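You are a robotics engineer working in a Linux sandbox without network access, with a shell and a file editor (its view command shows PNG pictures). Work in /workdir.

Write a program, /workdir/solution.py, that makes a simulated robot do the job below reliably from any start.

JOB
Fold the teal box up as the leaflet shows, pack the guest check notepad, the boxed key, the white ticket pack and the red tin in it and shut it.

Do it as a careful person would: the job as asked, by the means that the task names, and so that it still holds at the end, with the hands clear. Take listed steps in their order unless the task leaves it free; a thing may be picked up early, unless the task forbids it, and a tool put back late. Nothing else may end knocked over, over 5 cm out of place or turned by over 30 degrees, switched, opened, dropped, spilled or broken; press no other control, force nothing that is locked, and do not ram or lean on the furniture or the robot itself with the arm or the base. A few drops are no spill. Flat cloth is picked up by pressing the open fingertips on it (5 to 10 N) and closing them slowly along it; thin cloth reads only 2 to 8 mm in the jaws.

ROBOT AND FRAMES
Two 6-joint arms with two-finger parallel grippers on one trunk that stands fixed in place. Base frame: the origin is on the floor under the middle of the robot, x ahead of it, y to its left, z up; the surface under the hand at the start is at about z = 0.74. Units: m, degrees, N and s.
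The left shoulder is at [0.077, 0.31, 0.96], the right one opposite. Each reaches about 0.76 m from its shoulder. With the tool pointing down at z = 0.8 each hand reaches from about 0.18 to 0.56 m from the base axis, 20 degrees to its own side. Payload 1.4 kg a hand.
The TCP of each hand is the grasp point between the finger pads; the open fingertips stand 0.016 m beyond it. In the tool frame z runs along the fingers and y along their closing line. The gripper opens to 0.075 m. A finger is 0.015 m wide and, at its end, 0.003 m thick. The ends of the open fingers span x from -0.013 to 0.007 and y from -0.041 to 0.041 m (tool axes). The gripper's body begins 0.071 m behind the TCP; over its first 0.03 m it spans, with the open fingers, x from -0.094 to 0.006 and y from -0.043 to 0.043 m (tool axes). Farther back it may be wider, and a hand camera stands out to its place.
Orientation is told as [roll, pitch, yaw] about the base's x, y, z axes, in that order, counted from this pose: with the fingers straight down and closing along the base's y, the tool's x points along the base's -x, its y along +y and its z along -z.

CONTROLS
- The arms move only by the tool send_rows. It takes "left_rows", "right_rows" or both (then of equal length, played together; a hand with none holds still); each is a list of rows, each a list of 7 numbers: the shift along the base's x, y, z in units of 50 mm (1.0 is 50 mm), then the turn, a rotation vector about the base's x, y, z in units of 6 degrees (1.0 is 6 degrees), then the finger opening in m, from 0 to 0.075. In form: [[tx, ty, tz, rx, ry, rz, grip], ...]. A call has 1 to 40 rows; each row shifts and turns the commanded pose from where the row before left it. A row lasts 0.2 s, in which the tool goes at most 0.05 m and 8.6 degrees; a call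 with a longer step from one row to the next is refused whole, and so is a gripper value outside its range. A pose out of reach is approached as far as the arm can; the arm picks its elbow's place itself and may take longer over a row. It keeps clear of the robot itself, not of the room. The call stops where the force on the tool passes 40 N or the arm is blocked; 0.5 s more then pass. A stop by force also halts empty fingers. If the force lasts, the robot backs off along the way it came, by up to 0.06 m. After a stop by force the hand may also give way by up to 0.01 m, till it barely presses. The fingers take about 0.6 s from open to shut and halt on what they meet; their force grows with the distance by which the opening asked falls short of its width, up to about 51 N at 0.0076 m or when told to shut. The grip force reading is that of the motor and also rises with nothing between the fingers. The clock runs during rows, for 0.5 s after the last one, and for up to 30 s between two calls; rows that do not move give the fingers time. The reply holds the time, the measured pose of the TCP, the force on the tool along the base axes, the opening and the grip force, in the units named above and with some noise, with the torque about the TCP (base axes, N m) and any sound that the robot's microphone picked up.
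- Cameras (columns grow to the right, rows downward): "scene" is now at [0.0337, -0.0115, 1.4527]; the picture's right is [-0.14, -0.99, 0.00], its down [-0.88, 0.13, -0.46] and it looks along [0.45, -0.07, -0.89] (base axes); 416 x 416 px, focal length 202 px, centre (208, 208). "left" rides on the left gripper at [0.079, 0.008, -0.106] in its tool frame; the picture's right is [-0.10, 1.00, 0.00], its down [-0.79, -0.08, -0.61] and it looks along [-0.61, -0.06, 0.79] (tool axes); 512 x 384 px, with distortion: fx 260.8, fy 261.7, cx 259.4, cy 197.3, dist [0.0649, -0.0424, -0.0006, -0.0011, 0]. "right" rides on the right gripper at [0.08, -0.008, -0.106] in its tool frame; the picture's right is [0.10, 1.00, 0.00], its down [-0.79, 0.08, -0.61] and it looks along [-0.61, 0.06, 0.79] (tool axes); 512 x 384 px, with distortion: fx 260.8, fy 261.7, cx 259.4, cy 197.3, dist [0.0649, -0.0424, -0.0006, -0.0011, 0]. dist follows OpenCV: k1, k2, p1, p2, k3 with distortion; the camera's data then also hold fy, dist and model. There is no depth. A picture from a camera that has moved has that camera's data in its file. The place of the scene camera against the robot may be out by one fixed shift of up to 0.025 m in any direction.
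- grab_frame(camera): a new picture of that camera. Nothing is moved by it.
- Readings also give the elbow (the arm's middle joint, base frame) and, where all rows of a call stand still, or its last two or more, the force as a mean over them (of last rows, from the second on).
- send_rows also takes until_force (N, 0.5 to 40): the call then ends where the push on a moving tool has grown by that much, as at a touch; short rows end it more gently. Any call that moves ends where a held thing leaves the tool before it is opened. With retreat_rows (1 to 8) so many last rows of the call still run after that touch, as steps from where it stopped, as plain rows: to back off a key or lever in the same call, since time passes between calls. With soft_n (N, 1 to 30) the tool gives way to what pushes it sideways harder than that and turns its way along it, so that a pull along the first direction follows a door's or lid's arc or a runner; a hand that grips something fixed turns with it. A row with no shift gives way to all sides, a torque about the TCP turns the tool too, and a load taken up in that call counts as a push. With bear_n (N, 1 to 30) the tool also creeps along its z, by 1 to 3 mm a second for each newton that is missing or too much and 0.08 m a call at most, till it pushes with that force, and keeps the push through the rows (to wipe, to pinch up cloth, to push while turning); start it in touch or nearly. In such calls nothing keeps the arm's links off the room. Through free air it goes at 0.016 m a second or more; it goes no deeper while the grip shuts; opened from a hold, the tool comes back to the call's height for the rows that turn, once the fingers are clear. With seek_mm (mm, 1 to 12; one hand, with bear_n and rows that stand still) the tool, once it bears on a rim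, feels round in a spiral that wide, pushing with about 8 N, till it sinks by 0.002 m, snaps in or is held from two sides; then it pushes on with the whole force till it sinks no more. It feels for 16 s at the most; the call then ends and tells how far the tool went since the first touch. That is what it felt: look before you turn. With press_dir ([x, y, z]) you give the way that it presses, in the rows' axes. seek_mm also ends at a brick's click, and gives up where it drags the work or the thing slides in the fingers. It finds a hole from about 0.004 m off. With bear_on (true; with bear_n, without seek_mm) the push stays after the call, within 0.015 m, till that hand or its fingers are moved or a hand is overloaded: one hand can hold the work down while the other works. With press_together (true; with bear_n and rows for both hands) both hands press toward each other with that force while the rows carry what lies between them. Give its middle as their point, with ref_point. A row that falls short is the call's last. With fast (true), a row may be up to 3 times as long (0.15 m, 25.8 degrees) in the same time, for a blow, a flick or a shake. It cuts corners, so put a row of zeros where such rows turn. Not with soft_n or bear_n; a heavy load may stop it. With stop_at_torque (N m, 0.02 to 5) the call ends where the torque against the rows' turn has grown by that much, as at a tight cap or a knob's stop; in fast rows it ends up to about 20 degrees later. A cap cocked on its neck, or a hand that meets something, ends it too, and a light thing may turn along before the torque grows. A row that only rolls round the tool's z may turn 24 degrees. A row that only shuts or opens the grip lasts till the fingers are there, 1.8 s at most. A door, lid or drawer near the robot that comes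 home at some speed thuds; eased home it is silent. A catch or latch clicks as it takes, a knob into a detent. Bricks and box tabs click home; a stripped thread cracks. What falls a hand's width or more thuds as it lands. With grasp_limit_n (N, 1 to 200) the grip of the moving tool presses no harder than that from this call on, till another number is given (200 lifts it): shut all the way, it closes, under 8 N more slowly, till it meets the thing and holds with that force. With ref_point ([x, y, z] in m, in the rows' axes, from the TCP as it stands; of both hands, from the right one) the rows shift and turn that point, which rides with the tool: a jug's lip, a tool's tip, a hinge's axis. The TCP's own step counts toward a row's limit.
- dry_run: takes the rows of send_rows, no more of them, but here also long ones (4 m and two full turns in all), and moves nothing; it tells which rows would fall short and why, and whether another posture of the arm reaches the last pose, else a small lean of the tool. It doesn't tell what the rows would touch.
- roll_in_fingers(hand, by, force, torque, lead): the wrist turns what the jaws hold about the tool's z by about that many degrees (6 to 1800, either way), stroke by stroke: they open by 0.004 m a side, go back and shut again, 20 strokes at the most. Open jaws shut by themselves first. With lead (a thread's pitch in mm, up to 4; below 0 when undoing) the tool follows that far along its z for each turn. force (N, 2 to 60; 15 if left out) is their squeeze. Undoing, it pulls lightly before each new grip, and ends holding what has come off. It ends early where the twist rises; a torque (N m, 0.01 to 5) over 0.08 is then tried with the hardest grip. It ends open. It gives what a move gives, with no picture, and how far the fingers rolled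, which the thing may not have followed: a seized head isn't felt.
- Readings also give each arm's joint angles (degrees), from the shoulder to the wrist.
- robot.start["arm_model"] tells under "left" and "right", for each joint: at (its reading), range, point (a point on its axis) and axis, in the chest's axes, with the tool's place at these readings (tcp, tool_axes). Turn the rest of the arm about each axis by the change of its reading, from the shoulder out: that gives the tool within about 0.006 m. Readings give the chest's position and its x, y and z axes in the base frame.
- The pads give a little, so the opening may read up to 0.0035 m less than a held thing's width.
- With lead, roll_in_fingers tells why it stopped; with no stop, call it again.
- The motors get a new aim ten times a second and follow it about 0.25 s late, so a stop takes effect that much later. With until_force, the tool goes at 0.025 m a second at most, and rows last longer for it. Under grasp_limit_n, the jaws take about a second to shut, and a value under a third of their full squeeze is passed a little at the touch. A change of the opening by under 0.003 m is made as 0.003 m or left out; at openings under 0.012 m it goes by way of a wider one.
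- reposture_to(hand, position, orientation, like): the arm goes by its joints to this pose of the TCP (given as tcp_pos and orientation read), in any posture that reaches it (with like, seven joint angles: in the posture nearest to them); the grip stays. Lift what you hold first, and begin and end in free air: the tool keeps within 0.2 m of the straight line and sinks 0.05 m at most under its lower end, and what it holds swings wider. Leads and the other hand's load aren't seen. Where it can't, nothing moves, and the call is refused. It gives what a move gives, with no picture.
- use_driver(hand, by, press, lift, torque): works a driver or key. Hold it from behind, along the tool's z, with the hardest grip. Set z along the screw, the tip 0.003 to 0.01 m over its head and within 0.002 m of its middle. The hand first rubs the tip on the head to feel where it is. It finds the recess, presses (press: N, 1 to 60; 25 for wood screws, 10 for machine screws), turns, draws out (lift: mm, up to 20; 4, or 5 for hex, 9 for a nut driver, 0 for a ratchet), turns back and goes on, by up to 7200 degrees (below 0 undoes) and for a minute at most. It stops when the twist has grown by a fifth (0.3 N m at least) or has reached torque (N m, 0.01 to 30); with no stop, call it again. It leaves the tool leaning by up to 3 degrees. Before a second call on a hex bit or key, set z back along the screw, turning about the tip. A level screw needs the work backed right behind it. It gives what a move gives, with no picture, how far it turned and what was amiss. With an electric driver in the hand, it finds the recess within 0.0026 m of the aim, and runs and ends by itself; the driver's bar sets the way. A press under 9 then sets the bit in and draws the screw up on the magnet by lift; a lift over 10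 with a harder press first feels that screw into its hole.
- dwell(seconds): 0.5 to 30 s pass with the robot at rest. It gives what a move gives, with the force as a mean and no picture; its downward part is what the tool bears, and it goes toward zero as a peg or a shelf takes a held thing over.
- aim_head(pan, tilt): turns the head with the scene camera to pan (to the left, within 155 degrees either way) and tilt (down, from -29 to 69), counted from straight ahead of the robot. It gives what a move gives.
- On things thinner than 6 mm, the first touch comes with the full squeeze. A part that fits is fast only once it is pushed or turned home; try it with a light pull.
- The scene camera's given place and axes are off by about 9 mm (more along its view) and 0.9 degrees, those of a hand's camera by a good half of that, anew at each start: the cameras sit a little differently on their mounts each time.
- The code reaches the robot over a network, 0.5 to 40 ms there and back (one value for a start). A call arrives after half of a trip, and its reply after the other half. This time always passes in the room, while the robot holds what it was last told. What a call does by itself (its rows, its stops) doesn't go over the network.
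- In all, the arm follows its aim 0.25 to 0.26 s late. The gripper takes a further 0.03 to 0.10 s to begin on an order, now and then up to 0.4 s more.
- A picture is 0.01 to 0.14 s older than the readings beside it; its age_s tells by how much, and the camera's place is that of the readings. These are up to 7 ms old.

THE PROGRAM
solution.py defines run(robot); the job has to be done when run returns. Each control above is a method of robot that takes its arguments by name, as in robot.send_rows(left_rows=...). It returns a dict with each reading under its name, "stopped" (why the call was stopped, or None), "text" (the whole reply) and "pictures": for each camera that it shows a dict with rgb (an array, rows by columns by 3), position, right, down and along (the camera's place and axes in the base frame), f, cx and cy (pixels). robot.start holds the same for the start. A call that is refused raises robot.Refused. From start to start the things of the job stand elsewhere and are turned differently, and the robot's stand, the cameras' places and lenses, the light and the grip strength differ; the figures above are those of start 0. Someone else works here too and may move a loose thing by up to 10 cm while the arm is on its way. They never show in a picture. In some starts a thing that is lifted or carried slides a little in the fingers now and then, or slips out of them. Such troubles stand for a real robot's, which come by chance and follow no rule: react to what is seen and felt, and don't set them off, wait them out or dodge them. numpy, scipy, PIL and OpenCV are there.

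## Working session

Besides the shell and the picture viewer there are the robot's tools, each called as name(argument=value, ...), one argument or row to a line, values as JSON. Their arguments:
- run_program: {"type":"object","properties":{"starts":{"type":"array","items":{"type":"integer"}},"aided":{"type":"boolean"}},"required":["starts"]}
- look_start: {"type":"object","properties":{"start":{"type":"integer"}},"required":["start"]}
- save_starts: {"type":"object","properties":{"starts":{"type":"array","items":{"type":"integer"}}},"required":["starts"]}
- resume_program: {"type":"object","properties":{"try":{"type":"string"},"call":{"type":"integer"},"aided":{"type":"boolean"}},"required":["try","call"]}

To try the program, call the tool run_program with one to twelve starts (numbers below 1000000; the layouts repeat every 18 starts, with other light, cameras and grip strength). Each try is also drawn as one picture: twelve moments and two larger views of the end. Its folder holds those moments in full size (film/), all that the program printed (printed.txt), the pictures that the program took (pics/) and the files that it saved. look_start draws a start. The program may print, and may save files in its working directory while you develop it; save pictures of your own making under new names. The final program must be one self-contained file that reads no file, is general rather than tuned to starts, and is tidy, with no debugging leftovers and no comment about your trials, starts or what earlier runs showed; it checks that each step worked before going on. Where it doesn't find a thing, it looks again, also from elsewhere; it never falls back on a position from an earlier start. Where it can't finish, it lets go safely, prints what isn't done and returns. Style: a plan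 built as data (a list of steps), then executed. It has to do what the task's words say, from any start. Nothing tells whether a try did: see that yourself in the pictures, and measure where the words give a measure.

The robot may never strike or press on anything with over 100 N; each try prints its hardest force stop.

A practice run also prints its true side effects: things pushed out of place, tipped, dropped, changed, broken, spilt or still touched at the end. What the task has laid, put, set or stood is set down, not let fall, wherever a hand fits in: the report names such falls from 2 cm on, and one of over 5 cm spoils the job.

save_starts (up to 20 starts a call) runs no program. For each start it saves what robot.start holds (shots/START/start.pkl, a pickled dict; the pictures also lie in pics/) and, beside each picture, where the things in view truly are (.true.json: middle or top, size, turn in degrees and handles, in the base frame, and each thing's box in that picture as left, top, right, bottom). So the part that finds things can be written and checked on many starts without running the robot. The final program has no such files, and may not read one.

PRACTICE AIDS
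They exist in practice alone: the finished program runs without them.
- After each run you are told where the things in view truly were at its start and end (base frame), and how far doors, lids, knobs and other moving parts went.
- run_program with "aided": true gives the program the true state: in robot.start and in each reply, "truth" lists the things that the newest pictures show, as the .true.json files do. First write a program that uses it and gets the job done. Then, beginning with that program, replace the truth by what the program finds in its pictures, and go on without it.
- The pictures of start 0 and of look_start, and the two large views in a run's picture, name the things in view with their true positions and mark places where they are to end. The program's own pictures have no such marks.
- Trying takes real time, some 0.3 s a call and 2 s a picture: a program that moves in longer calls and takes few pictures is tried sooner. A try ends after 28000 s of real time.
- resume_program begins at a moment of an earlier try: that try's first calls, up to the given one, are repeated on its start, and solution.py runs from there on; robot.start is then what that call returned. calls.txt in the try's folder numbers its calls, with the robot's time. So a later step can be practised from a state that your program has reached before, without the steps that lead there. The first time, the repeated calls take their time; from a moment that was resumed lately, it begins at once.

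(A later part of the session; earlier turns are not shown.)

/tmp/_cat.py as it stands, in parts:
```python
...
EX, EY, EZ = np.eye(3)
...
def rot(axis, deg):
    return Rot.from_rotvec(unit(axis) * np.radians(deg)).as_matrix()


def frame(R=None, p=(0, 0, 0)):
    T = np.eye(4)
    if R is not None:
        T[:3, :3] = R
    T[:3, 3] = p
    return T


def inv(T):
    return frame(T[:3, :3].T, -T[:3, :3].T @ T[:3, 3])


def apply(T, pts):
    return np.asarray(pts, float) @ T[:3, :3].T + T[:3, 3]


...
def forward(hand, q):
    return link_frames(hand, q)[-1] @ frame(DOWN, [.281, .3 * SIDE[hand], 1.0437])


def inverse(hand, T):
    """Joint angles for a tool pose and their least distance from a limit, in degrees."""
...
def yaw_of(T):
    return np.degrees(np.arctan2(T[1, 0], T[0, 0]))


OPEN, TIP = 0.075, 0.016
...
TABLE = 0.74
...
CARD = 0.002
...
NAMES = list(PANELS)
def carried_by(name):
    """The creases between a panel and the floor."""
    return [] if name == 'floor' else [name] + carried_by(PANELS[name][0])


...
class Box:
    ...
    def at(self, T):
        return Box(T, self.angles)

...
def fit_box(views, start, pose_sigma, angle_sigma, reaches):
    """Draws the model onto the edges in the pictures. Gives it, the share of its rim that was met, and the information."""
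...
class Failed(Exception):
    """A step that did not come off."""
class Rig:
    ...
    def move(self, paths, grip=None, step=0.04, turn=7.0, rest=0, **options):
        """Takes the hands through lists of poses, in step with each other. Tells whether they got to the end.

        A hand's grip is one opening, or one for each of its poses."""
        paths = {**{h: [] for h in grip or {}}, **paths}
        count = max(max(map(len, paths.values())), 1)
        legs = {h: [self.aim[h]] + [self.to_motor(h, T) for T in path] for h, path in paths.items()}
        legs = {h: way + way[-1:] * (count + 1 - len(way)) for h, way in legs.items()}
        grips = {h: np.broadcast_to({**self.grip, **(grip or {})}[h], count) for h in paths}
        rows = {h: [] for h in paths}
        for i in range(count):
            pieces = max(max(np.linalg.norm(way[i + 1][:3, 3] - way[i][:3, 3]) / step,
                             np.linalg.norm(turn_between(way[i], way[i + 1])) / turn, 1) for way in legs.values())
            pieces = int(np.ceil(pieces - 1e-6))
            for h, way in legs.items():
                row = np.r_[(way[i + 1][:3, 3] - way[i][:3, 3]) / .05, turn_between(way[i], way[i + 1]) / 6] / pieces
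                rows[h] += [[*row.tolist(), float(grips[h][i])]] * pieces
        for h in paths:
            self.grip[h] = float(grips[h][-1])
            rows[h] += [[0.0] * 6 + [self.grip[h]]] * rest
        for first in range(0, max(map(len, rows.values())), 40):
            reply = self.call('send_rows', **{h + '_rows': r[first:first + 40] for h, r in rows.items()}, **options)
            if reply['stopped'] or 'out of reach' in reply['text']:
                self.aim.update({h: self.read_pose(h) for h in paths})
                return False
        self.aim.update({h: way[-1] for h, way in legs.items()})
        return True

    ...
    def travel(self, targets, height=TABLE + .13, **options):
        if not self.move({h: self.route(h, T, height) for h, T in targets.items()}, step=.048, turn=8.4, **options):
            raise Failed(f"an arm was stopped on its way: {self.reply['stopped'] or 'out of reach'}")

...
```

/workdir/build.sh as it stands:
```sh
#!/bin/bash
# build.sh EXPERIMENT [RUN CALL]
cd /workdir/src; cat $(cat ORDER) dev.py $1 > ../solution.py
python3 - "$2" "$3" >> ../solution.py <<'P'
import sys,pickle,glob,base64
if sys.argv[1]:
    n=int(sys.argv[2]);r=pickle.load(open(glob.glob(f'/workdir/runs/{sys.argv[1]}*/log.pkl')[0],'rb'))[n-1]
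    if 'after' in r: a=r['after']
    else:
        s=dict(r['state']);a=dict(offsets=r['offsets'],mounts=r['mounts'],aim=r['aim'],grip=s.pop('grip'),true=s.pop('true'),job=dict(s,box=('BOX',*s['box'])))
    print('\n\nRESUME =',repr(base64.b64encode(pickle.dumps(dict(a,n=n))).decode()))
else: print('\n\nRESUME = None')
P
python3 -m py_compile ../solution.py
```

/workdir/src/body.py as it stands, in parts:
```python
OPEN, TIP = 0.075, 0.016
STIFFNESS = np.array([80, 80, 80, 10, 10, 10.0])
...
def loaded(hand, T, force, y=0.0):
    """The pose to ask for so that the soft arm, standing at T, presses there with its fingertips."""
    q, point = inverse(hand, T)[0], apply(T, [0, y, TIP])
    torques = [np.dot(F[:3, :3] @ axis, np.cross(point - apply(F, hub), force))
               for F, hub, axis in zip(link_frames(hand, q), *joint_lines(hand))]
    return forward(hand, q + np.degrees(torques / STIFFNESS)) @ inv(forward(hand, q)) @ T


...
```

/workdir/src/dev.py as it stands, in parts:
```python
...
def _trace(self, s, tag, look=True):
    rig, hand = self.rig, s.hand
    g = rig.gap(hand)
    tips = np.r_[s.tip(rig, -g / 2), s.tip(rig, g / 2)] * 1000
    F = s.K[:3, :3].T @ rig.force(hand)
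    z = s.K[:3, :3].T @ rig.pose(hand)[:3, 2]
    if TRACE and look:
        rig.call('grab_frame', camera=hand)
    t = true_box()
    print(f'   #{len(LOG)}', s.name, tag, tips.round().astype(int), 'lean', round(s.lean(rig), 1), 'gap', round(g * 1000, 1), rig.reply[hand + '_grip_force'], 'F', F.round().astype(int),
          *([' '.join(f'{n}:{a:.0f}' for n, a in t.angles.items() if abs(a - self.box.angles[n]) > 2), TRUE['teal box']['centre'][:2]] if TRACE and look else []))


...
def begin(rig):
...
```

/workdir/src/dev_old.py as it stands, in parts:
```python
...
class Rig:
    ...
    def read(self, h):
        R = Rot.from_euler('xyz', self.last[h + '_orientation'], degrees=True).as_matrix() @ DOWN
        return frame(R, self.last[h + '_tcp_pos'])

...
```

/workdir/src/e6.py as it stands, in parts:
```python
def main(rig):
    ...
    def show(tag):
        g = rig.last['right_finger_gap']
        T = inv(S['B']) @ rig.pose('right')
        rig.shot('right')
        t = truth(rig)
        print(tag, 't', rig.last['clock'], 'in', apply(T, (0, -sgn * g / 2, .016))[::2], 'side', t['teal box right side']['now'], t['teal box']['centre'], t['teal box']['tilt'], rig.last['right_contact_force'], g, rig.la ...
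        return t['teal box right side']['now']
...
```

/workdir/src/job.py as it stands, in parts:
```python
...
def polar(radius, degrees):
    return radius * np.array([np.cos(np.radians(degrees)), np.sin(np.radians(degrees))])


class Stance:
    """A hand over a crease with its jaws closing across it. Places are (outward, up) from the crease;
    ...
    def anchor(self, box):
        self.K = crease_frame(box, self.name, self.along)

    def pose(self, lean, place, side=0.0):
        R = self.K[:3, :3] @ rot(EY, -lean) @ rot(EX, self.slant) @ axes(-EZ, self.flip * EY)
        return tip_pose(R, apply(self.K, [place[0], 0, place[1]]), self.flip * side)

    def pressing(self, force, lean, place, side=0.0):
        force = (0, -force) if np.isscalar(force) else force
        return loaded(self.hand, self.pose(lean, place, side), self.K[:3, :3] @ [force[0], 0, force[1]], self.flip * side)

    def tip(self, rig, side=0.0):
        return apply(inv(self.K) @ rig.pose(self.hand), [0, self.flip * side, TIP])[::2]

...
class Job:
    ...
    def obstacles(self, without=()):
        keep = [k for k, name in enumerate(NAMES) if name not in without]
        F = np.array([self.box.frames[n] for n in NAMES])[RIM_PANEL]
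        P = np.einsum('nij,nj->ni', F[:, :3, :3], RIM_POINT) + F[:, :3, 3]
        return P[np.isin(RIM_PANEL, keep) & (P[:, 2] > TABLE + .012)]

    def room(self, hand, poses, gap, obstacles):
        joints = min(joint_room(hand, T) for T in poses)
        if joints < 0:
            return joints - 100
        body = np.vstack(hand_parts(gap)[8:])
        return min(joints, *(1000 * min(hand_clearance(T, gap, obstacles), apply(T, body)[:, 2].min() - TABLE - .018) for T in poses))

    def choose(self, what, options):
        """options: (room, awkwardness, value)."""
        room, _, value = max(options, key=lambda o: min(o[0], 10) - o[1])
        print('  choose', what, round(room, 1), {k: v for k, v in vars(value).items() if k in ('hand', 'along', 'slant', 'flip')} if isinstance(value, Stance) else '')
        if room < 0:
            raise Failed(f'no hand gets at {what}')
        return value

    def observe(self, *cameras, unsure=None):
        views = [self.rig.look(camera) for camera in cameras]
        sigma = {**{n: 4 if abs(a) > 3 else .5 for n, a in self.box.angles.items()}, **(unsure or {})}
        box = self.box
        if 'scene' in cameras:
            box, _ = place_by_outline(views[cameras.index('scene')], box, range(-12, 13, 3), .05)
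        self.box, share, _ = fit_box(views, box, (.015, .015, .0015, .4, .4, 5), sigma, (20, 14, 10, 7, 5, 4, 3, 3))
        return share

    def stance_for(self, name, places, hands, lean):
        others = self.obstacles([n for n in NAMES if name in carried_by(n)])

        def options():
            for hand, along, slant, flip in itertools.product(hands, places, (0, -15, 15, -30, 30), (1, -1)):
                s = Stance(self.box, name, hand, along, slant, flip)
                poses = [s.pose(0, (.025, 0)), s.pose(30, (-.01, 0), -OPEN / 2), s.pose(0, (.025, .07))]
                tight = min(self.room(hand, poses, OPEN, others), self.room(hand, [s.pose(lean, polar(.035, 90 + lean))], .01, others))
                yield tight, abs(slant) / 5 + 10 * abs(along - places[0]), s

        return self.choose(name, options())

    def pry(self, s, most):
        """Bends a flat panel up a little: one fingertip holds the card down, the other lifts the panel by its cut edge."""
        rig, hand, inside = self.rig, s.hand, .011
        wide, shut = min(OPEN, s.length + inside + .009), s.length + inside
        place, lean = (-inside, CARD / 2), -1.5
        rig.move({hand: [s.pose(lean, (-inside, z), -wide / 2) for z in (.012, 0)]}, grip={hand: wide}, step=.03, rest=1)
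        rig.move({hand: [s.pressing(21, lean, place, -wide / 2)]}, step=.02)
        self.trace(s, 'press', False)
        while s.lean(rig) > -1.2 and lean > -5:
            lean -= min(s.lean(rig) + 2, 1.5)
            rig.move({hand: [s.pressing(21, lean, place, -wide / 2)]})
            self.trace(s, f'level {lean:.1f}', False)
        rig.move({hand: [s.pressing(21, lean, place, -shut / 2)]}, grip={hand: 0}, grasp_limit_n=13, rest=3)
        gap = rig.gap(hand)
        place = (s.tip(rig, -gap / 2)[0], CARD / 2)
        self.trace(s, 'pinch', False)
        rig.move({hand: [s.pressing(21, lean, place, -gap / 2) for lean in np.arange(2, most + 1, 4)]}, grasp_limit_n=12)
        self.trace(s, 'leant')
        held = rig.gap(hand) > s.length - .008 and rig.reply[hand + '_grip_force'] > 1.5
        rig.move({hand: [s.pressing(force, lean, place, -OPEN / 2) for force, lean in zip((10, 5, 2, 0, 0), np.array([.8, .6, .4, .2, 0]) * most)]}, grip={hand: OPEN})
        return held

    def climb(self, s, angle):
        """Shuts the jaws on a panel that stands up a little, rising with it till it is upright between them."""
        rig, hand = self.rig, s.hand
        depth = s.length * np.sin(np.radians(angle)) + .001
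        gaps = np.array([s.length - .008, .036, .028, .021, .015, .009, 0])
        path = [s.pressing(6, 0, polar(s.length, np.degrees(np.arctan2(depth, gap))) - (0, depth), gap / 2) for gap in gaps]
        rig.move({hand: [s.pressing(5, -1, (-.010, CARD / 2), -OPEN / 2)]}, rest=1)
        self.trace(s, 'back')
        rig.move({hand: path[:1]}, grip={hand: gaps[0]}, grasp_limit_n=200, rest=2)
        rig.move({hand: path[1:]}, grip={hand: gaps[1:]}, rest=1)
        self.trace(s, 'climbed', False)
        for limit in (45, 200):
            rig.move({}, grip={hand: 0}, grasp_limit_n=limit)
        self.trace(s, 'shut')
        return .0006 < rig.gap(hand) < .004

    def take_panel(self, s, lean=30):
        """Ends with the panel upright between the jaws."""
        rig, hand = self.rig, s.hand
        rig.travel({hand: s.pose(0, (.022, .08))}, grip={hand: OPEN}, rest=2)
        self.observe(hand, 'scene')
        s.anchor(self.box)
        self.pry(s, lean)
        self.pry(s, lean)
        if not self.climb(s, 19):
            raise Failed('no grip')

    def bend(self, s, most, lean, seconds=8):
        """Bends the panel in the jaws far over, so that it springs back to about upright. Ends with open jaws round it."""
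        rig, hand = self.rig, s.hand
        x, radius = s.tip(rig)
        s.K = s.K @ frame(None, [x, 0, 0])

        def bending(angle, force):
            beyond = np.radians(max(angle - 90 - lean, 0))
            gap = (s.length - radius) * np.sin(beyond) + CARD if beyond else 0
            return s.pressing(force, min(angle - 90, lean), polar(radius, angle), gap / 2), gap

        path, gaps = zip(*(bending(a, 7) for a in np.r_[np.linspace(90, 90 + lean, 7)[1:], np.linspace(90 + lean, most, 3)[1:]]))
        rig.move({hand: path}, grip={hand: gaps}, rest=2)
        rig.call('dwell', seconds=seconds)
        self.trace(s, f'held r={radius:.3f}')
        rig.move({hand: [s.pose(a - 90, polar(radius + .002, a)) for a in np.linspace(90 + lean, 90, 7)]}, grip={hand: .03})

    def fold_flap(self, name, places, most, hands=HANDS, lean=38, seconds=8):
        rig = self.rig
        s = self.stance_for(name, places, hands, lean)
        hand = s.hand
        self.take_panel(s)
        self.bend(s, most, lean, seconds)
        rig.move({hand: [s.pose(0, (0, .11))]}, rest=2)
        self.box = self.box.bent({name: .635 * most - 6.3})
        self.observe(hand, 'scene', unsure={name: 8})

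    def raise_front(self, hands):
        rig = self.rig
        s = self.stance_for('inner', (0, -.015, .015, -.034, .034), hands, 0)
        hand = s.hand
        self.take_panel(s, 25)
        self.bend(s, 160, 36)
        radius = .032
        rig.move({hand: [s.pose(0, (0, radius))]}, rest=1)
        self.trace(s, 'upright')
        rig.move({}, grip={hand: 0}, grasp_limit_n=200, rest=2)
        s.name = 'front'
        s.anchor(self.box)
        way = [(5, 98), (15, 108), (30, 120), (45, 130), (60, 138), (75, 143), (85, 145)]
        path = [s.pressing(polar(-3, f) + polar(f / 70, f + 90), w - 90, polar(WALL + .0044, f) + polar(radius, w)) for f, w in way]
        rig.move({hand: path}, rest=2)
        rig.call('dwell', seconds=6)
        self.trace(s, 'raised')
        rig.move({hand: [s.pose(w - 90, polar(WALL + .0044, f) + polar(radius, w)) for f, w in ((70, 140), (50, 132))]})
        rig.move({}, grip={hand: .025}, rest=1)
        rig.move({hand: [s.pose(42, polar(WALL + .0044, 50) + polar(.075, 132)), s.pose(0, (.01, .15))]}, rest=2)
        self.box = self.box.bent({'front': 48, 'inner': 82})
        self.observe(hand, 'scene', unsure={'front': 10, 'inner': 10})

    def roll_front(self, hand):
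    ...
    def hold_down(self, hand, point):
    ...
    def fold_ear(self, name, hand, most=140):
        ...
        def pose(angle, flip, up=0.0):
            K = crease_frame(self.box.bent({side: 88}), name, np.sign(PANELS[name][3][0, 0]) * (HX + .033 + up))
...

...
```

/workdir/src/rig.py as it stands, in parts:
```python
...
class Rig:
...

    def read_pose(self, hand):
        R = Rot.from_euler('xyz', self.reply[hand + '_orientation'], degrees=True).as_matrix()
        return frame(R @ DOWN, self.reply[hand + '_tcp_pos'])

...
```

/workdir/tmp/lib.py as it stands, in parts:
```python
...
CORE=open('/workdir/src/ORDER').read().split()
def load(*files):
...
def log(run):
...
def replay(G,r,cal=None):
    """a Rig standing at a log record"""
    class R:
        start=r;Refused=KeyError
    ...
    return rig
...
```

```bash
cd /workdir && python3 - <<'P'
s=open('src/job.py').read()
a=s.index("    def pry(");b=s.index("    def climb(")
new='''    def pry(self, s, most, level):
        """Bends a flat panel up a little: one fingertip holds the card down, the other lifts the panel by its cut edge."""
        rig, hand, inside = self.rig, s.hand, .012
        wide, shut = min(OPEN, s.length + inside + .009), s.length + inside
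        place, lean = np.array([-inside, CARD / 2]), -1.5
        for _ in range(3):
            rig.move({hand: [s.pose(lean, (place[0], z), -wide / 2) for z in (.012, 0)]}, grip={hand: wide}, step=.04, rest=1)
            rig.move({hand: [s.pressing(21, lean, place, -wide / 2)]}, step=.02)
            self.trace(s, 'press', False)
            miss = s.tip(rig, -wide / 2)[0] + inside
            if abs(miss) < .0035:
                break
            place[0] -= .8 * miss
        while s.lean(rig) > level and lean > -4.5:
            lean -= 1
            rig.move({hand: [s.pressing(21, lean, place, -wide / 2)]})
            self.trace(s, f'level {lean:.1f}', False)
        rig.move({hand: [s.pressing(21, lean, place, -shut / 2)]}, grip={hand: 0}, grasp_limit_n=13, rest=3)
        gap = rig.gap(hand)
        place = (s.tip(rig, -gap / 2)[0], CARD / 2)
        self.trace(s, 'pinch', False)
        rig.move({hand: [s.pressing(21, lean, place, -gap / 2) for lean in np.arange(2, most + 1, 4)]}, grasp_limit_n=12)
        self.trace(s, 'leant')
        rig.move({hand: [s.pressing(force, lean, place, -OPEN / 2) for force, lean in zip((10, 5, 2, 0), np.array([.8, .6, .4, .2]) * most)]
                  + [s.pose(0, (-inside, z), -OPEN / 2) for z in (.01, .06)]}, grip={hand: OPEN}, rest=1)

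'''
s=s[:a]+new+s[b:]
a=s.index("    def take_panel(");b=s.index("    def bend(")
new='''    def take_panel(self, s, lean=30):
        """Ends with the panel upright between the jaws."""
        rig, hand = self.rig, s.hand
        creases = ['inner', 'top'] if s.name == 'inner' else [s.name]
        rig.travel({hand: s.pose(0, (.025, .06))}, grip={hand: OPEN}, rest=2)
        for level in (-.8, -1.3, -.4, -1.7, -.8, -1.3, -.4, -1.7):
            self.observe(hand, 'scene', unsure={s.name: 8})
            s.anchor(self.box)
            angle = sum(self.box.angles[n] for n in creases)
            if angle < 11:
                self.pry(s, lean, level)
            elif self.climb(s, angle):
                return
            else:
                rig.move({hand: [s.pose(0, (.025, .06))]}, grip={hand: OPEN}, rest=2)
        raise Failed('no grip')

'''
s=s[:a]+new+s[b:]
s=s.replace("rig.move({hand: [s.pressing(5, -1, (-.010, CARD / 2), -OPEN / 2)]}, rest=1)","rig.move({hand: [s.pose(-1, (-.010, .01), -OPEN / 2), s.pressing(5, -1, (-.010, CARD / 2), -OPEN / 2)]}, step=.02, rest=1)")
s=s.replace("depth = s.length * np.sin(np.radians(angle)) + .001","depth = s.length * np.sin(np.radians(min(angle + 2, 24))) + .001")
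s=s.replace("""            return s.pressing(force, min(angle - 90, lean), polar(radius, angle), gap / 2), gap

        path, gaps = zip(*(bending(a, 7)""","""            return s.pressing(force, min(angle - 90, lean), polar(radius, angle), gap / 2), gap

        path, gaps = zip(*(bending(a, force)""").replace("def bend(self, s, most, lean, seconds=8):","def bend(self, s, most, lean, seconds=8, force=7):").replace("self.bend(s, 160, 36)","self.bend(s, 160, 36, force=4)")
s=s.replace("self.take_panel(s, 25)","self.take_panel(s, 27)")
s=s.replace("rig.move({hand: [s.pose(a - 90, polar(radius + .002, a)) for a in np.linspace(90 + lean, 90, 7)]}, grip={hand: .03})","rig.move({hand: [s.pose(a - 90, polar(radius + .002, a)) for a in np.linspace(90 + lean - 6, 90, 6)]}, grip={hand: .03})")
open('src/job.py','w').write(s)
s=open('src/body.py').read()
s=s.replace("""    return forward(hand, q + np.degrees(torques / STIFFNESS)) @ inv(forward(hand, q)) @ T
""","""    give = np.degrees(torques / STIFFNESS)
    return forward(hand, q + give / max(1, abs(give).max() / 11)) @ inv(forward(hand, q)) @ T
""")
open('src/body.py','w').write(s)
P
cat > src/e9.py <<'P'


def main(rig):
    job = begin(rig)
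    job.fold_flap('side+', (0, -.03, .03), 158, seconds=25)
    job.hold_down('left', (-.03, .26))
    for ear in ('front ear+', 'back ear+', 'back ear-', 'front ear-'):
        job.fold_ear(ear, 'right', 146)
    job.raise_front(['right'])
    job.roll_front('right')
P
./build.sh e9.py 022 74
```

```text
(no output)
```

resume_program(
  try="022_start0",
  call=74,
  aided=true,
)

```text
start 0: the program ran to its end; ended at 397 s after 151 calls; force stops 0; side effects: order box lid is still touched; picture: runs/026_start0/film.png
truly, at the start (base frame, m): teal box middle [0.442, -0.293, 0.741], turned -3.0 degrees; guest check notepad middle [0.525, 0.176, 0.748], turned 109.0 degrees; teal box inside top [0.442, -0.292, 0.742], turned -3.0 degrees; boxed key middle [0.41, 0.143, 0.748], turned -101.0 degrees; white ticket pack middle [0.635, 0.149, 0.748], turned 20.0 degrees; red tin middle [0.408, 0.257, 0.748], turned 173.0 degrees; teal box left back ear middle [0.318, -0.186, 0.741], turned to 0.0 degrees (shut 90.0, open 0.0); teal box left lid wing middle [0.332, -0.084, 0.741], turned to 0.0 degrees (shut 90.0, open 0.0); teal box left side middle [0.313, -0.288, 0.741], turned to 0.0 degrees (shut 90.0, open 0.0); teal box back wall middle [0.446, -0.191, 0.741], turned to -0.0 degrees (shut 90.0, open 0.0); teal box lid middle [0.451, -0.093, 0.741], turned to 0.0 degrees (shut 90.0, open 0.0); teal box left front ear middle [0.309, -0.389, 0.741], turned to -0.0 degrees (shut 90.0, open 0.0); teal box lid flap middle [0.455, 0.001, 0.741], turned to -0.0 degrees (shut 90.0, open 0.0); teal box front wall middle [0.437, -0.396, 0.741], turned to -0.0 degrees (shut 90.0, open 0.0); teal box right back ear middle [0.575, -0.198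, 0.741], turned to 0.0 degrees (shut 90.0, open 0.0); teal box right lid wing middle [0.57, -0.095, 0.741], turned to 0.0 degrees (shut 90.0, open 0.0)
truly, at the end (base frame, m): teal box middle [0.411, -0.287, 0.741], turned 0.0 degrees; guest check notepad middle [0.525, 0.176, 0.748], turned 109.0 degrees; teal box inside top [0.411, -0.286, 0.742], turned 0.0 degrees; boxed key middle [0.41, 0.143, 0.748], turned -101.0 degrees; white ticket pack middle [0.635, 0.149, 0.748], turned 20.0 degrees; red tin middle [0.408, 0.257, 0.748], turned 173.0 degrees; teal box lid flap middle [0.411, 0.008, 0.741], turned to 0.7 degrees (shut 90.0, open 0.0); teal box inner wall middle [0.411, -0.449, 0.742], turned to 1.8 degrees (shut 90.0, open 0.0); teal box wall top middle [0.411, -0.419, 0.741], turned to 0.7 degrees (shut 90.0, open 0.0); teal box lid middle [0.411, -0.087, 0.741], turned to -0.0 degrees (shut 90.0, open 0.0); teal box front wall middle [0.411, -0.39, 0.741], turned to -0.0 degrees (shut 90.0, open 0.0); teal box left lid wing middle [0.292, -0.083, 0.741], turned to 0.3 degrees (shut 90.0, open 0.0); teal box left front ear middle [0.338, -0.364, 0.769], turned to 81.0 degrees (shut 90.0, open 0.0); teal box right front ear middle [0.484, -0.363, 0.769], turned to 82.4 degrees (shut 90.0, open 0.0); teal box right lid wing middle [0.53, -0.083, 0.741], turned to 0.1 degrees (shut 90.0, open 0.0); teal box back wall middle [0.411, -0.185, 0.741], turned to -0.0 degrees (shut 90.0, open 0.0)
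truly, parts that move: teal box left back ear turns from 90 (shut) to 0 (open) degrees: 0 at the start, -4.4 to 145.3 on the way, 82.8 at the end; teal box left lid wing turns from 90 (shut) to 0 (open) degrees: 0 at the start, 0 to 0.3 on the way, 0.3 at the end; teal box left side turns from 90 (shut) to 0 (open) degrees: 0 at the start, 0 to 89.7 on the way, 87.7 at the end; teal box back wall turns from 90 (shut) to 0 (open) degrees: -0 at the start, -3.8 to 0.7 on the way, -0 at the end; teal box lid turns from 90 (shut) to 0 (open) degrees: 0 at the start, -0.1 to 2.7 on the way, -0 at the end; teal box left front ear turns from 90 (shut) to 0 (open) degrees: -0 at the start, -4.6 to 144.2 on the way, 81 at the end; teal box lid flap turns from 90 (shut) to 0 (open) degrees: -0 at the start, -0 to 0.7 on the way, 0.7 at the end; teal box front wall turns from 90 (shut) to 0 (open) degrees: -0 at the start, -0.2 to 1.4 on the way, -0 at the end
0.5 8.5 F [ 0  0 23] top:14 inner:16 [0.411, -0.286]
  see #177 [ 0.413 -0.288] -0.7 share 0.75 err [-1  0  0 -1] inner:-0/1
   #179 inner press [-9  0 65 -2] lean -1.4 gap 74.7 0.1 F [-2  2 22]
   #180 inner level -2.5 [-9  0 65 -2] lean -1.6 gap 74.7 0.1 F [-4  0 22]
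   #181 inner level -3.5 [-9  0 66 -2] lean -1.7 gap 74.7 0.1 F [-7 -1 23]
   #182 inner level -4.5 [-8  1 66 -2] lean -2.5 gap 74.4 0.1 F [-7 -2 22]
   #183 inner pinch [ 5  1 63 -2] lean -2.1 gap 58.0 6.8 F [-1  1 21]
   #185 inner leant [ 5  1 26  9] lean 20.4 gap 23.2 0.1 F [-3  1 22]  [0.411, -0.287]
  see #188 [ 0.413 -0.288] -0.6 share 0.78 err [-1  1  0  0] inner:-1/1
   #190 inner press [-9  0 65  0] lean -0.2 gap 74.1 0.1 F [-5  0 22]
   #191 inner level -2.5 [-9  1 65  0] lean -0.5 gap 74.1 0.1 F [-6  0 21]
   #192 inner level -3.5 [-9  2 65  0] lean -1.2 gap 73.8 0.1 F [-7  0 23]
   #193 inner pinch [12  1 58  0] lean -0.7 gap 45.9 7.6 F [-1 -2 22]
   #195 inner leant [12  1 22  5] lean 20.5 gap 11.2 0.0 F [-3  1 21]  [0.411, -0.287]
  see #198 [ 0.413 -0.289] -0.6 share 0.79 err [-1  1  0 -1] inner:1/1
   #200 inner press [-9  1 65  0] lean -0.2 gap 74.1 0.0 F [-6  0 21]
   #201 inner level -2.5 [-9  1 65  0] lean -0.5 gap 74.1 0.0 F [-6  0 22]
   #202 inner level -3.5 [-9  2 65  0] lean -1.3 gap 74.1 0.1 F [-7  0 23]
   #203 inner level -4.5 [-9  2 65  0] lean -1.7 gap 74.1 0.1 F [-9 -2 25]
   #204 inner pinch [ 8  1 63  0] lean -1.0 gap 55.2 0.0 F [-3 -2 22]
   #206 inner leant [10  1 10  1] lean 19.3 gap 0.0 1.0 F [-7  1 20]  [0.411, -0.287]
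  see #209 [ 0.412 -0.288] -0.7 share 0.78 err [-1  1  0 -1] inner:1/1
   #211 inner press [-9  1 65  0] lean -0.7 gap 74.1 0.1 F [-5  0 21]
   #212 inner pinch [-3  0 59  0] lean -0.2 gap 62.0 9.4 F [-1 -1 22]
   #214 inner leant [-6  0 46 21] lean 22.0 gap 55.8 9.2 F [ 0  0 22] top:10 inner:14 [0.411, -0.287]
  see #217 [ 0.413 -0.29 ] -0.7 share 0.76 err [-1  0  0 -1] top:-1/1 inner:2/1
   #219 inner press [-8  0 66 -3] lean -2.0 gap 74.7 0.1 F [-1 -1 22]
   #221 inner press [-10   0  65  -3] lean -2.0 gap 74.7 0.1 F [-1 -2 22]
   #222 inner pinch [-9  0 54 -2] lean -2.2 gap 62.9 13.2 F [ 1  1 21]
   #224 inner leant [-11   0  44  24] lean 22.6 gap 60.1 8.0 F [ 1 -1 23] top:14 inner:18 [0.411, -0.287]
Traceback (most recent call last):
  File "solution.py", line 852, in raise_front
    self.take_panel(s, 27)
    ~~~~~~~~~~~~~~~^^^^^^^
  File "solution.py", line 819, in take_panel
    raise Failed('no grip')
<run_path>.Failed: no grip
```

```bash
cd /workdir; head -c -2300 runs/026_start0/printed.txt
```

```text
  choose side+ 23.9 {'hand': 'right', 'along': 0, 'slant': 0, 'flip': 1}
  see #77 [ 0.41 -0.29] -0.7 share 0.81 err [ 1  1  0 -1] side-:85/88 side+:-2/0
   #79 side+ press [-8 -1 67  0] lean 0.3 gap 75.0 0.0 F [-1  0 23]
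   #81 side+ press [-13   0  62  -1] lean -0.2 gap 75.0 0.0 F [ 0  1 22]
   #82 side+ level -2.5 [-13  -1  62  -3] lean -1.4 gap 74.7 0.1 F [-6  0 21]
   #83 side+ pinch [-12  -1  57  -2] lean -0.8 gap 68.5 10.6 F [-1 -1 23]
   #85 side+ leant [-10  -1  14  12] lean 27.5 gap 26.7 0.0 F [-5 -1 23] side+:13 [0.41, -0.289]
  see #88 [ 0.417 -0.291] -0.2 share 0.81 err [ 4  0 -1  0] side-:82/87 side+:7/13
   #90 side+ back [-7  2 68  3] lean 0.4 gap 75.0 0.0 F [-2  0  6]  [0.41, -0.289]
   #92 side+ climbed [ 2 43  5 43] lean 1.2 gap 3.7 17.4 F [1 0 8]
   #95 side+ shut [-2 44 -1 44] lean 0.3 gap 0.9 47.6 F [ 0  0 10] side+:90 [0.41, -0.287]
   #98 side+ held r=0.044 [-37  15 -31  20] lean 41.0 gap 8.1 2.5 F [2 1 5] side+:148 front ear+:-18 back ear+:-18 [0.413, -0.288]
  see #102 [ 0.408 -0.288] -1.7 share 0.82 err [ 1  0  0 -1] side+:90/89 front ear+:0/-6 back ear+:0/-6
  choose hold 25.1 
  choose front ear+ 22.5 
  see #106 [ 0.408 -0.29 ] -1.8 share 0.58 err [ 2 -2  1 -1] 
  ear gap 0.0012
   #111 side+ ear held [-22  36 -21  36] lean -0.3 gap 1.2 50.8 F [0 1 2] back:-3 lid:2 front ear+:146 [0.404, -0.286]
  see #115 [ 0.409 -0.288] -1.6 share 0.76 err [3 0 3 0] front ear+:82/82
  choose back ear+ 16.9 
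  see #117 [ 0.411 -0.286] -1.7 share 0.77 err [ 4  3  3 -1] 
  ear gap 0.0012
   #122 side+ ear held [-19  34 -20  34] lean 175.7 gap 1.2 51.2 F [1 2 1] back:-4 back ear+:141 [0.407, -0.287]
  see #126 [ 0.412 -0.286] -1.5 share 0.7 err [2 4 3 0] back ear+:83/82
  choose back ear- 28.3 
  see #128 [ 0.408 -0.289] -0.8 share 0.79 err [-2  0  2  0] 
  ear gap 0.0012
   #133 side- ear held [-17  32 -18  33] lean 176.4 gap 1.2 51.1 F [ 0 -2  1] side-:88 back ear-:145 [0.407, -0.287]
  see #137 [ 0.41  -0.288] -1.3 share 0.77 err [0 1 2 0] side-:87/88 back ear-:86/83
  choose front ear- 24.0 
  see #139 [ 0.412 -0.291] -1.5 share 0.67 err [ 3 -1  2  0] 
  ear gap 0.0012
   #144 side- ear held [-23  33 -22  33] lean 0.3 gap 1.2 51.0 F [-1 -1  2] front ear-:144 [0.411, -0.286]
  see #148 [ 0.414 -0.288] -0.7 share 0.78 err [ 1  0  1 -1] front ear-:80/81
  choose inner 9.1 {'hand': 'right', 'along': 0, 'slant': 15, 'flip': -1}
  see #151 [ 0.412 -0.288] -0.6 share 0.76 err [-1  0  1  0] inner:-1/-0
   #153 inner press [-10   0  65  -2] lean -1.5 gap 74.7 0.1 F [-3  1 20]
   #154 inner pinch [-7  0 59 -2] lean -1.7 gap 65.1 6.8 F [-1  0 20]
   #156 inner leant [-8  0 46 22] lean 22.2 gap 57.7 8.0 F [ 1  0 21] top:13 inner:14 [0.411, -0.286]
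  see #159 [ 0.413 -0.288] -0.7 share 0.77 err [-1  0  0 -1] inner:-2/-1
   #161 inner press [-9  0 66 -2] lean -2.0 gap 74.4 0.1 F [-2  1 21]
   #162 inner pinch [-9  0 63 -2] lean -2.1 gap 71.6 7.6 F [ 0  1 21]
   #164 inner leant [-10   1  31  17] lean 21.1 gap 43.7 0.1 F [-3  0 19]  [0.411, -0.286]
  see #167 [ 0.413 -0.288] -0.7 share 0.77 err [-1  0  0 -1] inner:-1/-1
   #169 inner press [-8  1 66 -2] lean -2.1 gap 74.7 0.2 F [-2  1 20]
   #171 inner press [-11   1  64  -2] lean -2.0 gap 75.0 0.1 F [-2  1 22]
   #172 inner pinch [-10   0  55  -2] lean -2.1 gap 65.1 7.0 F [ 0  2 22]
   #174 inner leant [-11   1  45  24] lean 22.7 gap 60.5 8.5 F [ 0  0 23] top:14 inner:16 [0.411, -0.286]
  see #177 [ 0.413 -0.288] -0.7 share 0.75 err [-1  0  0 -1] inner:-0/1
   #179 inner press [-9  0 65 -2] lean -1.4 gap 74.7 0.1 F [-2  2 22]
   #1
```

```bash
cd /workdir && cat > tmp/d3.py <<'P'
import sys; sys.path.insert(0,'tmp')
from lib import *
G=load(*CORE); globals().update(G)
np.set_printoptions(precision=1,suppress=True,linewidth=200)
for run in sys.argv[1:]:
  L=log(run)
  for i,r in enumerate(L):
    if r['control']!='send_rows' or 'pry' not in r['stack']: continue
    h='right' if 'right_rows' in r['args'] else 'left'
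    rig=replay(G,r); T=rig.pose(h); g=rig.gap(h)
    lim=r['args'].get('grasp_limit_n')
    if lim is None or lim>100 : continue
    b=r['after']['job']['box'][1]
    p=L[i-1]; rp=replay(G,p)
    print(run,i+1,lim,'tilt y',round(np.degrees(np.arcsin(rp.pose(h)[2,1])),1),'->',round(np.degrees(np.arcsin(T[2,1])),1),'z',apply(T,[[0,-g/2,TIP],[0,g/2,TIP]])[:,2]*1000-740,'gap',round(g*1000,1),r[h+'_grip_force'],'tq',np.array(p[h+'_wrist_torque'])*100,np.array(r[h+'_wrist_torque'])*100,'box tilt',np.degrees(b[2,:2]),round(b[2,3]*1000-740,1))
P
python3 tmp/d3.py 026 025 022
```

```text
026 83 13 tilt y -1.4 -> -0.8 z [ 0.4 -0.6] gap 68.5 10.6 tq [ -2. -33. -20.] [-8. 78.  0.] box tilt [-0.  -0.2] 0.1
026 84 12 tilt y -0.8 -> 27.5 z [ 0.3 12.6] gap 26.7 0.0 tq [-8. 78.  0.] [  4. -11.  -9.] box tilt [-0.  -0.2] 0.1
026 154 13 tilt y 0.7 -> 0.9 z [1.2 2.2] gap 65.1 6.8 tq [-25.   1. -10.] [10.  5.  2.] box tilt [ 0.1 -0. ] 0.7
026 155 12 tilt y 0.9 -> -23.1 z [25.1  2.5] gap 57.7 8.0 tq [10.  5.  2.] [57.  4. -5.] box tilt [ 0.1 -0. ] 0.7
026 162 13 tilt y 0.5 -> 0.6 z [1.1 1.8] gap 71.6 7.6 tq [12.  4. -9.] [20.  0.  0.] box tilt [ 0.2 -0.1] 0.4
026 163 12 tilt y 0.6 -> -22.6 z [19.5  2.8] gap 43.7 0.1 tq [20.  0.  0.] [38.  3.  1.] box tilt [ 0.2 -0.1] 0.4
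026 172 13 tilt y 0.5 -> 0.5 z [1.3 1.9] gap 65.1 7.0 tq [  1.   2. -11.] [ 29.   5. -11.] box tilt [ 0.2 -0.1] 0.1
026 173 12 tilt y 0.5 -> -24.2 z [27.2  2.4] gap 60.5 8.5 tq [ 29.   5. -11.] [ 65.   0. -11.] box tilt [ 0.2 -0.1] 0.1
026 183 13 tilt y 1.7 -> 1.2 z [1.3 2.6] gap 58.0 6.8 tq [-90.  -1.  -6.] [-1. 10. -2.] box tilt [ 0.3 -0.2] 0.3
026 184 12 tilt y 1.2 -> -21.2 z [11.   2.6] gap 23.2 0.1 tq [-1. 10. -2.] [24.  3. -1.] box tilt [ 0.3 -0.2] 0.3
026 193 13 tilt y 2.1 -> 1.5 z [1.1 2.3] gap 45.9 7.6 tq [-86.   0.  -1.] [-4.  0. -9.] box tilt [ 0.3 -0.2] 0.4
026 194 12 tilt y 1.5 -> -19.6 z [6.5 2.7] gap 11.2 0.0 tq [-4.  0. -9.] [6. 0. 0.] box tilt [ 0.3 -0.2] 0.4
026 204 13 tilt y 2.5 -> 1.8 z [0.8 2.6] gap 55.2 0.0 tq [-93.  -3.  -5.] [-56.  -2. -10.] box tilt [ 0.4 -0.3] 0.3
026 205 12 tilt y 1.8 -> -18.5 z [2.8 2.8] gap 0.0 1.0 tq [-56.  -2. -10.] [-2.  0. -2.] box tilt [ 0.4 -0.3] 0.3
026 212 13 tilt y 1.4 -> 1.0 z [1.2 2.2] gap 62.0 9.4 tq [-65.   1.   3.] [-5. -8. 15.] box tilt [ 0.4 -0.4] 0.5
026 213 12 tilt y 1.0 -> -21.2 z [22.4  2.1] gap 55.8 9.2 tq [-5. -8. 15.] [56.  0. -3.] box tilt [ 0.4 -0.4] 0.5
026 222 13 tilt y 0.4 -> 0.6 z [1.5 2.2] gap 62.9 13.2 tq [ 46.  -1. -11.] [44.  7. -1.] box tilt [ 0.4 -0.5] 0.2
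026 223 12 tilt y 0.6 -> -24.2 z [27.1  2.5] gap 60.1 8.0 tq [44.  7. -1.] [63.  0. -9.] box tilt [ 0.4 -0.5] 0.2
025 82 13 tilt y -2.1 -> -1.7 z [ 0.3 -1.4] gap 58.0 5.5 tq [  0. -84. -13.] [-4. 20. -7.] box tilt [-0.1 -0.1] -0.3
025 83 12 tilt y -1.7 -> 28.3 z [-0.1 16.5] gap 35.0 0.2 tq [-4. 20. -7.] [-4. 15. -3.] box tilt [-0.1 -0.1] -0.3
025 94 13 tilt y 1.1 -> 1.0 z [0.  1.1] gap 63.5 9.9 tq [-64.  -7.   2.] [15.  4.  2.] box tilt [ 0.2 -0.2] -0.0
025 95 12 tilt y 1.0 -> -27.8 z [26.7  1.8] gap 53.6 13.8 tq [15.  4.  2.] [51. 14.  9.] box tilt [ 0.2 -0.2] -0.0
025 106 13 tilt y -1.0 -> -1.3 z [1.6 0.4] gap 54.2 12.6 tq [-8. 46. -7.] [ 6. 38.  0.] box tilt [ 0.2 -0.3] -0.7
025 107 12 tilt y -1.3 -> 33.2 z [13.8 34.8] gap 38.4 0.0 tq [ 6. 38.  0.] [3. 3. 2.] box tilt [ 0.2 -0.3] -0.7
025 117 13 tilt y -4.3 -> -5.6 z [-0.2 -5.1] gap 50.2 14.8 tq [  -7. -103.   -1.] [-13. -90.  -2.] box tilt [-0.1 -0. ] 0.1
025 118 12 tilt y -5.6 -> 24.0 z [ 1.9 21.9] gap 49.0 8.0 tq [-13. -90.  -2.] [ -4. -70.   5.] box tilt [-0.1 -0. ] 0.1
025 128 13 tilt y -2.3 -> -1.5 z [1.9 0.4] gap 60.5 12.0 tq [86. -4. -3.] [-12.   0.   3.] box tilt [-0.1  0. ] 1.1
025 129 12 tilt y -1.5 -> 27.5 z [ 1.2 27. ] gap 55.8 6.9 tq [-12.   0.   3.] [-62.  -4.   8.] box tilt [-0.1  0. ] 1.1
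022 42 14 tilt y -0.2 -> -0.0 z [-0.6 -0.6] gap 68.2 12.9 tq [ -1. -96. -10.] [ -2. -93.  -6.] box tilt [-0.1 -0.1] -1.5
022 44 13 tilt y -14.2 -> -27.4 z [21.8  1.7] gap 43.7 0.0 tq [ -3. -72.  -1.] [ -6. -41.   9.] box tilt [-0.1 -0.1] -1.5
022 49 14 tilt y -0.5 -> -0.4 z [-0.2 -0.7] gap 69.1 13.2 tq [ -5. -94.  -3.] [ -4. -87.  -7.] box tilt [-0.1 -0.1] -1.5
022 51 13 tilt y -14.5 -> -29.5 z [29.6  1.8] gap 56.4 5.9 tq [ -5. -73.  -3.] [-11. -40.  -9.] box tilt [-0.1 -0.1] -1.5
022 80 14 tilt y 0.8 -> 0.1 z [0.4 0.5] gap 59.2 11.7 tq [-3. 83. -1.] [ 0. 64.  2.] box tilt [-0.1 -0.2] -0.7
022 82 13 tilt y 13.7 -> 26.4 z [-0.5  9.2] gap 21.7 0.1 tq [-12.  57.   4.] [-2.  5.  1.] box tilt [-0.1 -0.2] -0.7
022 87 14 tilt y 0.5 -> -0.1 z [0.4 0.3] gap 58.0 8.2 tq [ -4.  84. -10.] [-7. 16.  2.] box tilt [-0.1 -0.2] -0.7
022 89 13 tilt y 13.3 -> 25.3 z [-0.6 -0.6] gap 0.0 17.7 tq [-3. 40. -3.] [ -8. -18. -15.] box tilt [-0.1 -0.2] -0.7
```

```bash
cd /workdir && python3 - <<'P'
s=open('src/job.py').read()
a=s.index("    def stance_for(");b=s.index("    def climb(")
new='''    def stance_for(self, name, places, hands, pry_lean, lean):
        others = self.obstacles([n for n in NAMES if name in carried_by(n)])

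        def options():
            for hand, along, slant, flip in itertools.product(hands, places, (0, -15, 15, -30, 30), (1, -1)):
                s = Stance(self.box, name, hand, along, slant, flip)
                poses = [s.pose(-2, (.025, 0)), s.pose(pry_lean, (-.01, 0), -OPEN / 2), s.pose(0, (.025, .07))]
                tight = min(self.room(hand, poses, OPEN, others), self.room(hand, [s.pose(lean, polar(.035, 90 + lean))], .01, others))
                stretch = max(60 - inverse(hand, poses[0])[0][2], 0)
                yield tight, abs(slant) / 4 + 10 * abs(along - places[0]) + stretch / 4, s

        return self.choose(name, options())

    def pry(self, s, most, level):
        """Bends a flat panel up a little: one fingertip holds the card down, the other lifts the panel by its cut edge."""
        rig, hand, inside = self.rig, s.hand, .012
        wide = min(OPEN, s.length + inside + .009)
        place, lean = np.array([-inside, CARD / 2]), -1.0
        for _ in range(3):
            rig.move({hand: [s.pose(lean, (place[0], z), -wide / 2) for z in (.012, 0)]}, grip={hand: wide}, step=.04, rest=1)
            rig.move({hand: [s.pressing(21, lean, place, -wide / 2)]}, step=.02)
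            self.trace(s, 'press', False)
            miss = s.tip(rig, -wide / 2)[0] + inside
            if abs(miss) < .0035:
                break
            place[0] -= .8 * miss
        for _ in range(4):
            on_outer = np.dot(rig.torque(hand), s.K[:3, 1]) < 0
            if not on_outer and s.lean(rig) < level:
                break
            lean += .5 if on_outer else -.7
            rig.move({hand: [s.pressing(21, lean, place, -wide / 2)]})
            self.trace(s, f'level {lean:.1f}', False)
        rig.move({hand: [s.pressing(21, lean, place, -wide / 2 + .001)]}, grip={hand: 0}, grasp_limit_n=13, rest=3)
        gap = rig.gap(hand)
        place = (s.tip(rig, -gap / 2)[0], CARD / 2)
        self.trace(s, 'pinch', False)
        for limit, leans in zip((12, 11), np.array_split(np.arange(2, most + 1, 4), 2)):
            rig.move({hand: [s.pressing(21, lean, place, -gap / 2) for lean in leans]}, grasp_limit_n=limit)
        self.trace(s, 'leant')
        rig.move({hand: [s.pressing(force, lean, place, -OPEN / 2) for force, lean in zip((10, 5, 2, 0), np.array([.8, .6, .4, .2]) * most)]
                  + [s.pose(0, (-inside, z), -OPEN / 2) for z in (.01, .06)]}, grip={hand: OPEN}, rest=1)

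    def lift_edge(self, s, lean):
        """Pries a panel till its edge stays clear of the table. Gives its angle."""
        rig, hand = self.rig, s.hand
        rig.travel({hand: s.pose(0, (.025, .06))}, grip={hand: OPEN}, rest=2)
        for level in (.2, -.4, .6, -.8, .2, -.4, None):
            self.observe(hand, 'scene', unsure={s.name: 8})
            s.anchor(self.box)
            angle = self.box.angles[s.name] + self.box.angles['top'] * (s.name == 'inner')
            if angle > 10:
                return angle
            if level is None:
                raise Failed(f'the {s.name} would not come off the table')
            self.pry(s, lean, level)

'''
s=s[:a]+new+s[b:]
a=s.index("    def take_panel(");b=s.index("    def bend(")
new='''    def take_panel(self, s, lean=30):
        """Ends with the panel upright between the jaws."""
        for _ in range(3):
            if self.climb(s, self.lift_edge(s, lean)):
                return
            self.rig.move({s.hand: [s.pose(0, (.025, .06))]}, grip={s.hand: OPEN}, rest=2)
        raise Failed('no grip')

'''
s=s[:a]+new+s[b:]
s=s.replace("s = self.stance_for(name, places, hands, lean)","s = self.stance_for(name, places, hands, 30, lean)")
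s=s.replace("s = self.stance_for('inner', (0, -.015, .015, -.034, .034), hands, 0)","s = self.stance_for('inner', (0, -.015, .015, -.034, .034), hands, 22, 36)").replace("self.take_panel(s, 27)","self.take_panel(s, 22)")
s=s.replace("""        self.box, share, _ = fit_box(views, box, (.015, .015, .0015, .4, .4, 5), sigma, (20, 14, 10, 7, 5, 4, 3, 3))
""","""        box, share, _ = fit_box(views, box, (.015, .015, .0015, .4, .4, 5), sigma, (20, 14, 10, 7, 5, 4, 3, 3))
        self.box = box.at(frame(rot(EZ, yaw_of(box.T)), [*box.T[:2, 3], TABLE]))
""")
open('src/job.py','w').write(s)
s=open('src/rig.py').read()
s=s.replace("""    def read_pose(""","""    def torque(self, hand):
        return np.array(self.reply[hand + '_wrist_torque'])

    def read_pose(""",1)
open('src/rig.py','w').write(s)
s=open('src/dev.py').read()
s=s.replace("'F', F.round().astype(int),","'F', F.round().astype(int), round(float(rig.torque(hand) @ s.K[:3, 1]), 1),")
open('src/dev.py','w').write(s)
P
cat > src/e9.py <<'P'


def main(rig):
    job = begin(rig)
    job.lift_edge(job.stance_for('inner', (0, -.02, .02, -.04, .04), ['right'], 42, 0), 42)
    job.hold_down('left', (-.03, .26))
    for ear in ('front ear+', 'back ear+', 'back ear-', 'front ear-'):
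        job.fold_ear(ear, 'right', 150)
    job.raise_front(['right'])
    job.roll_front('right')
P
./build.sh e9.py 026 102
```

```text
(no output)
```

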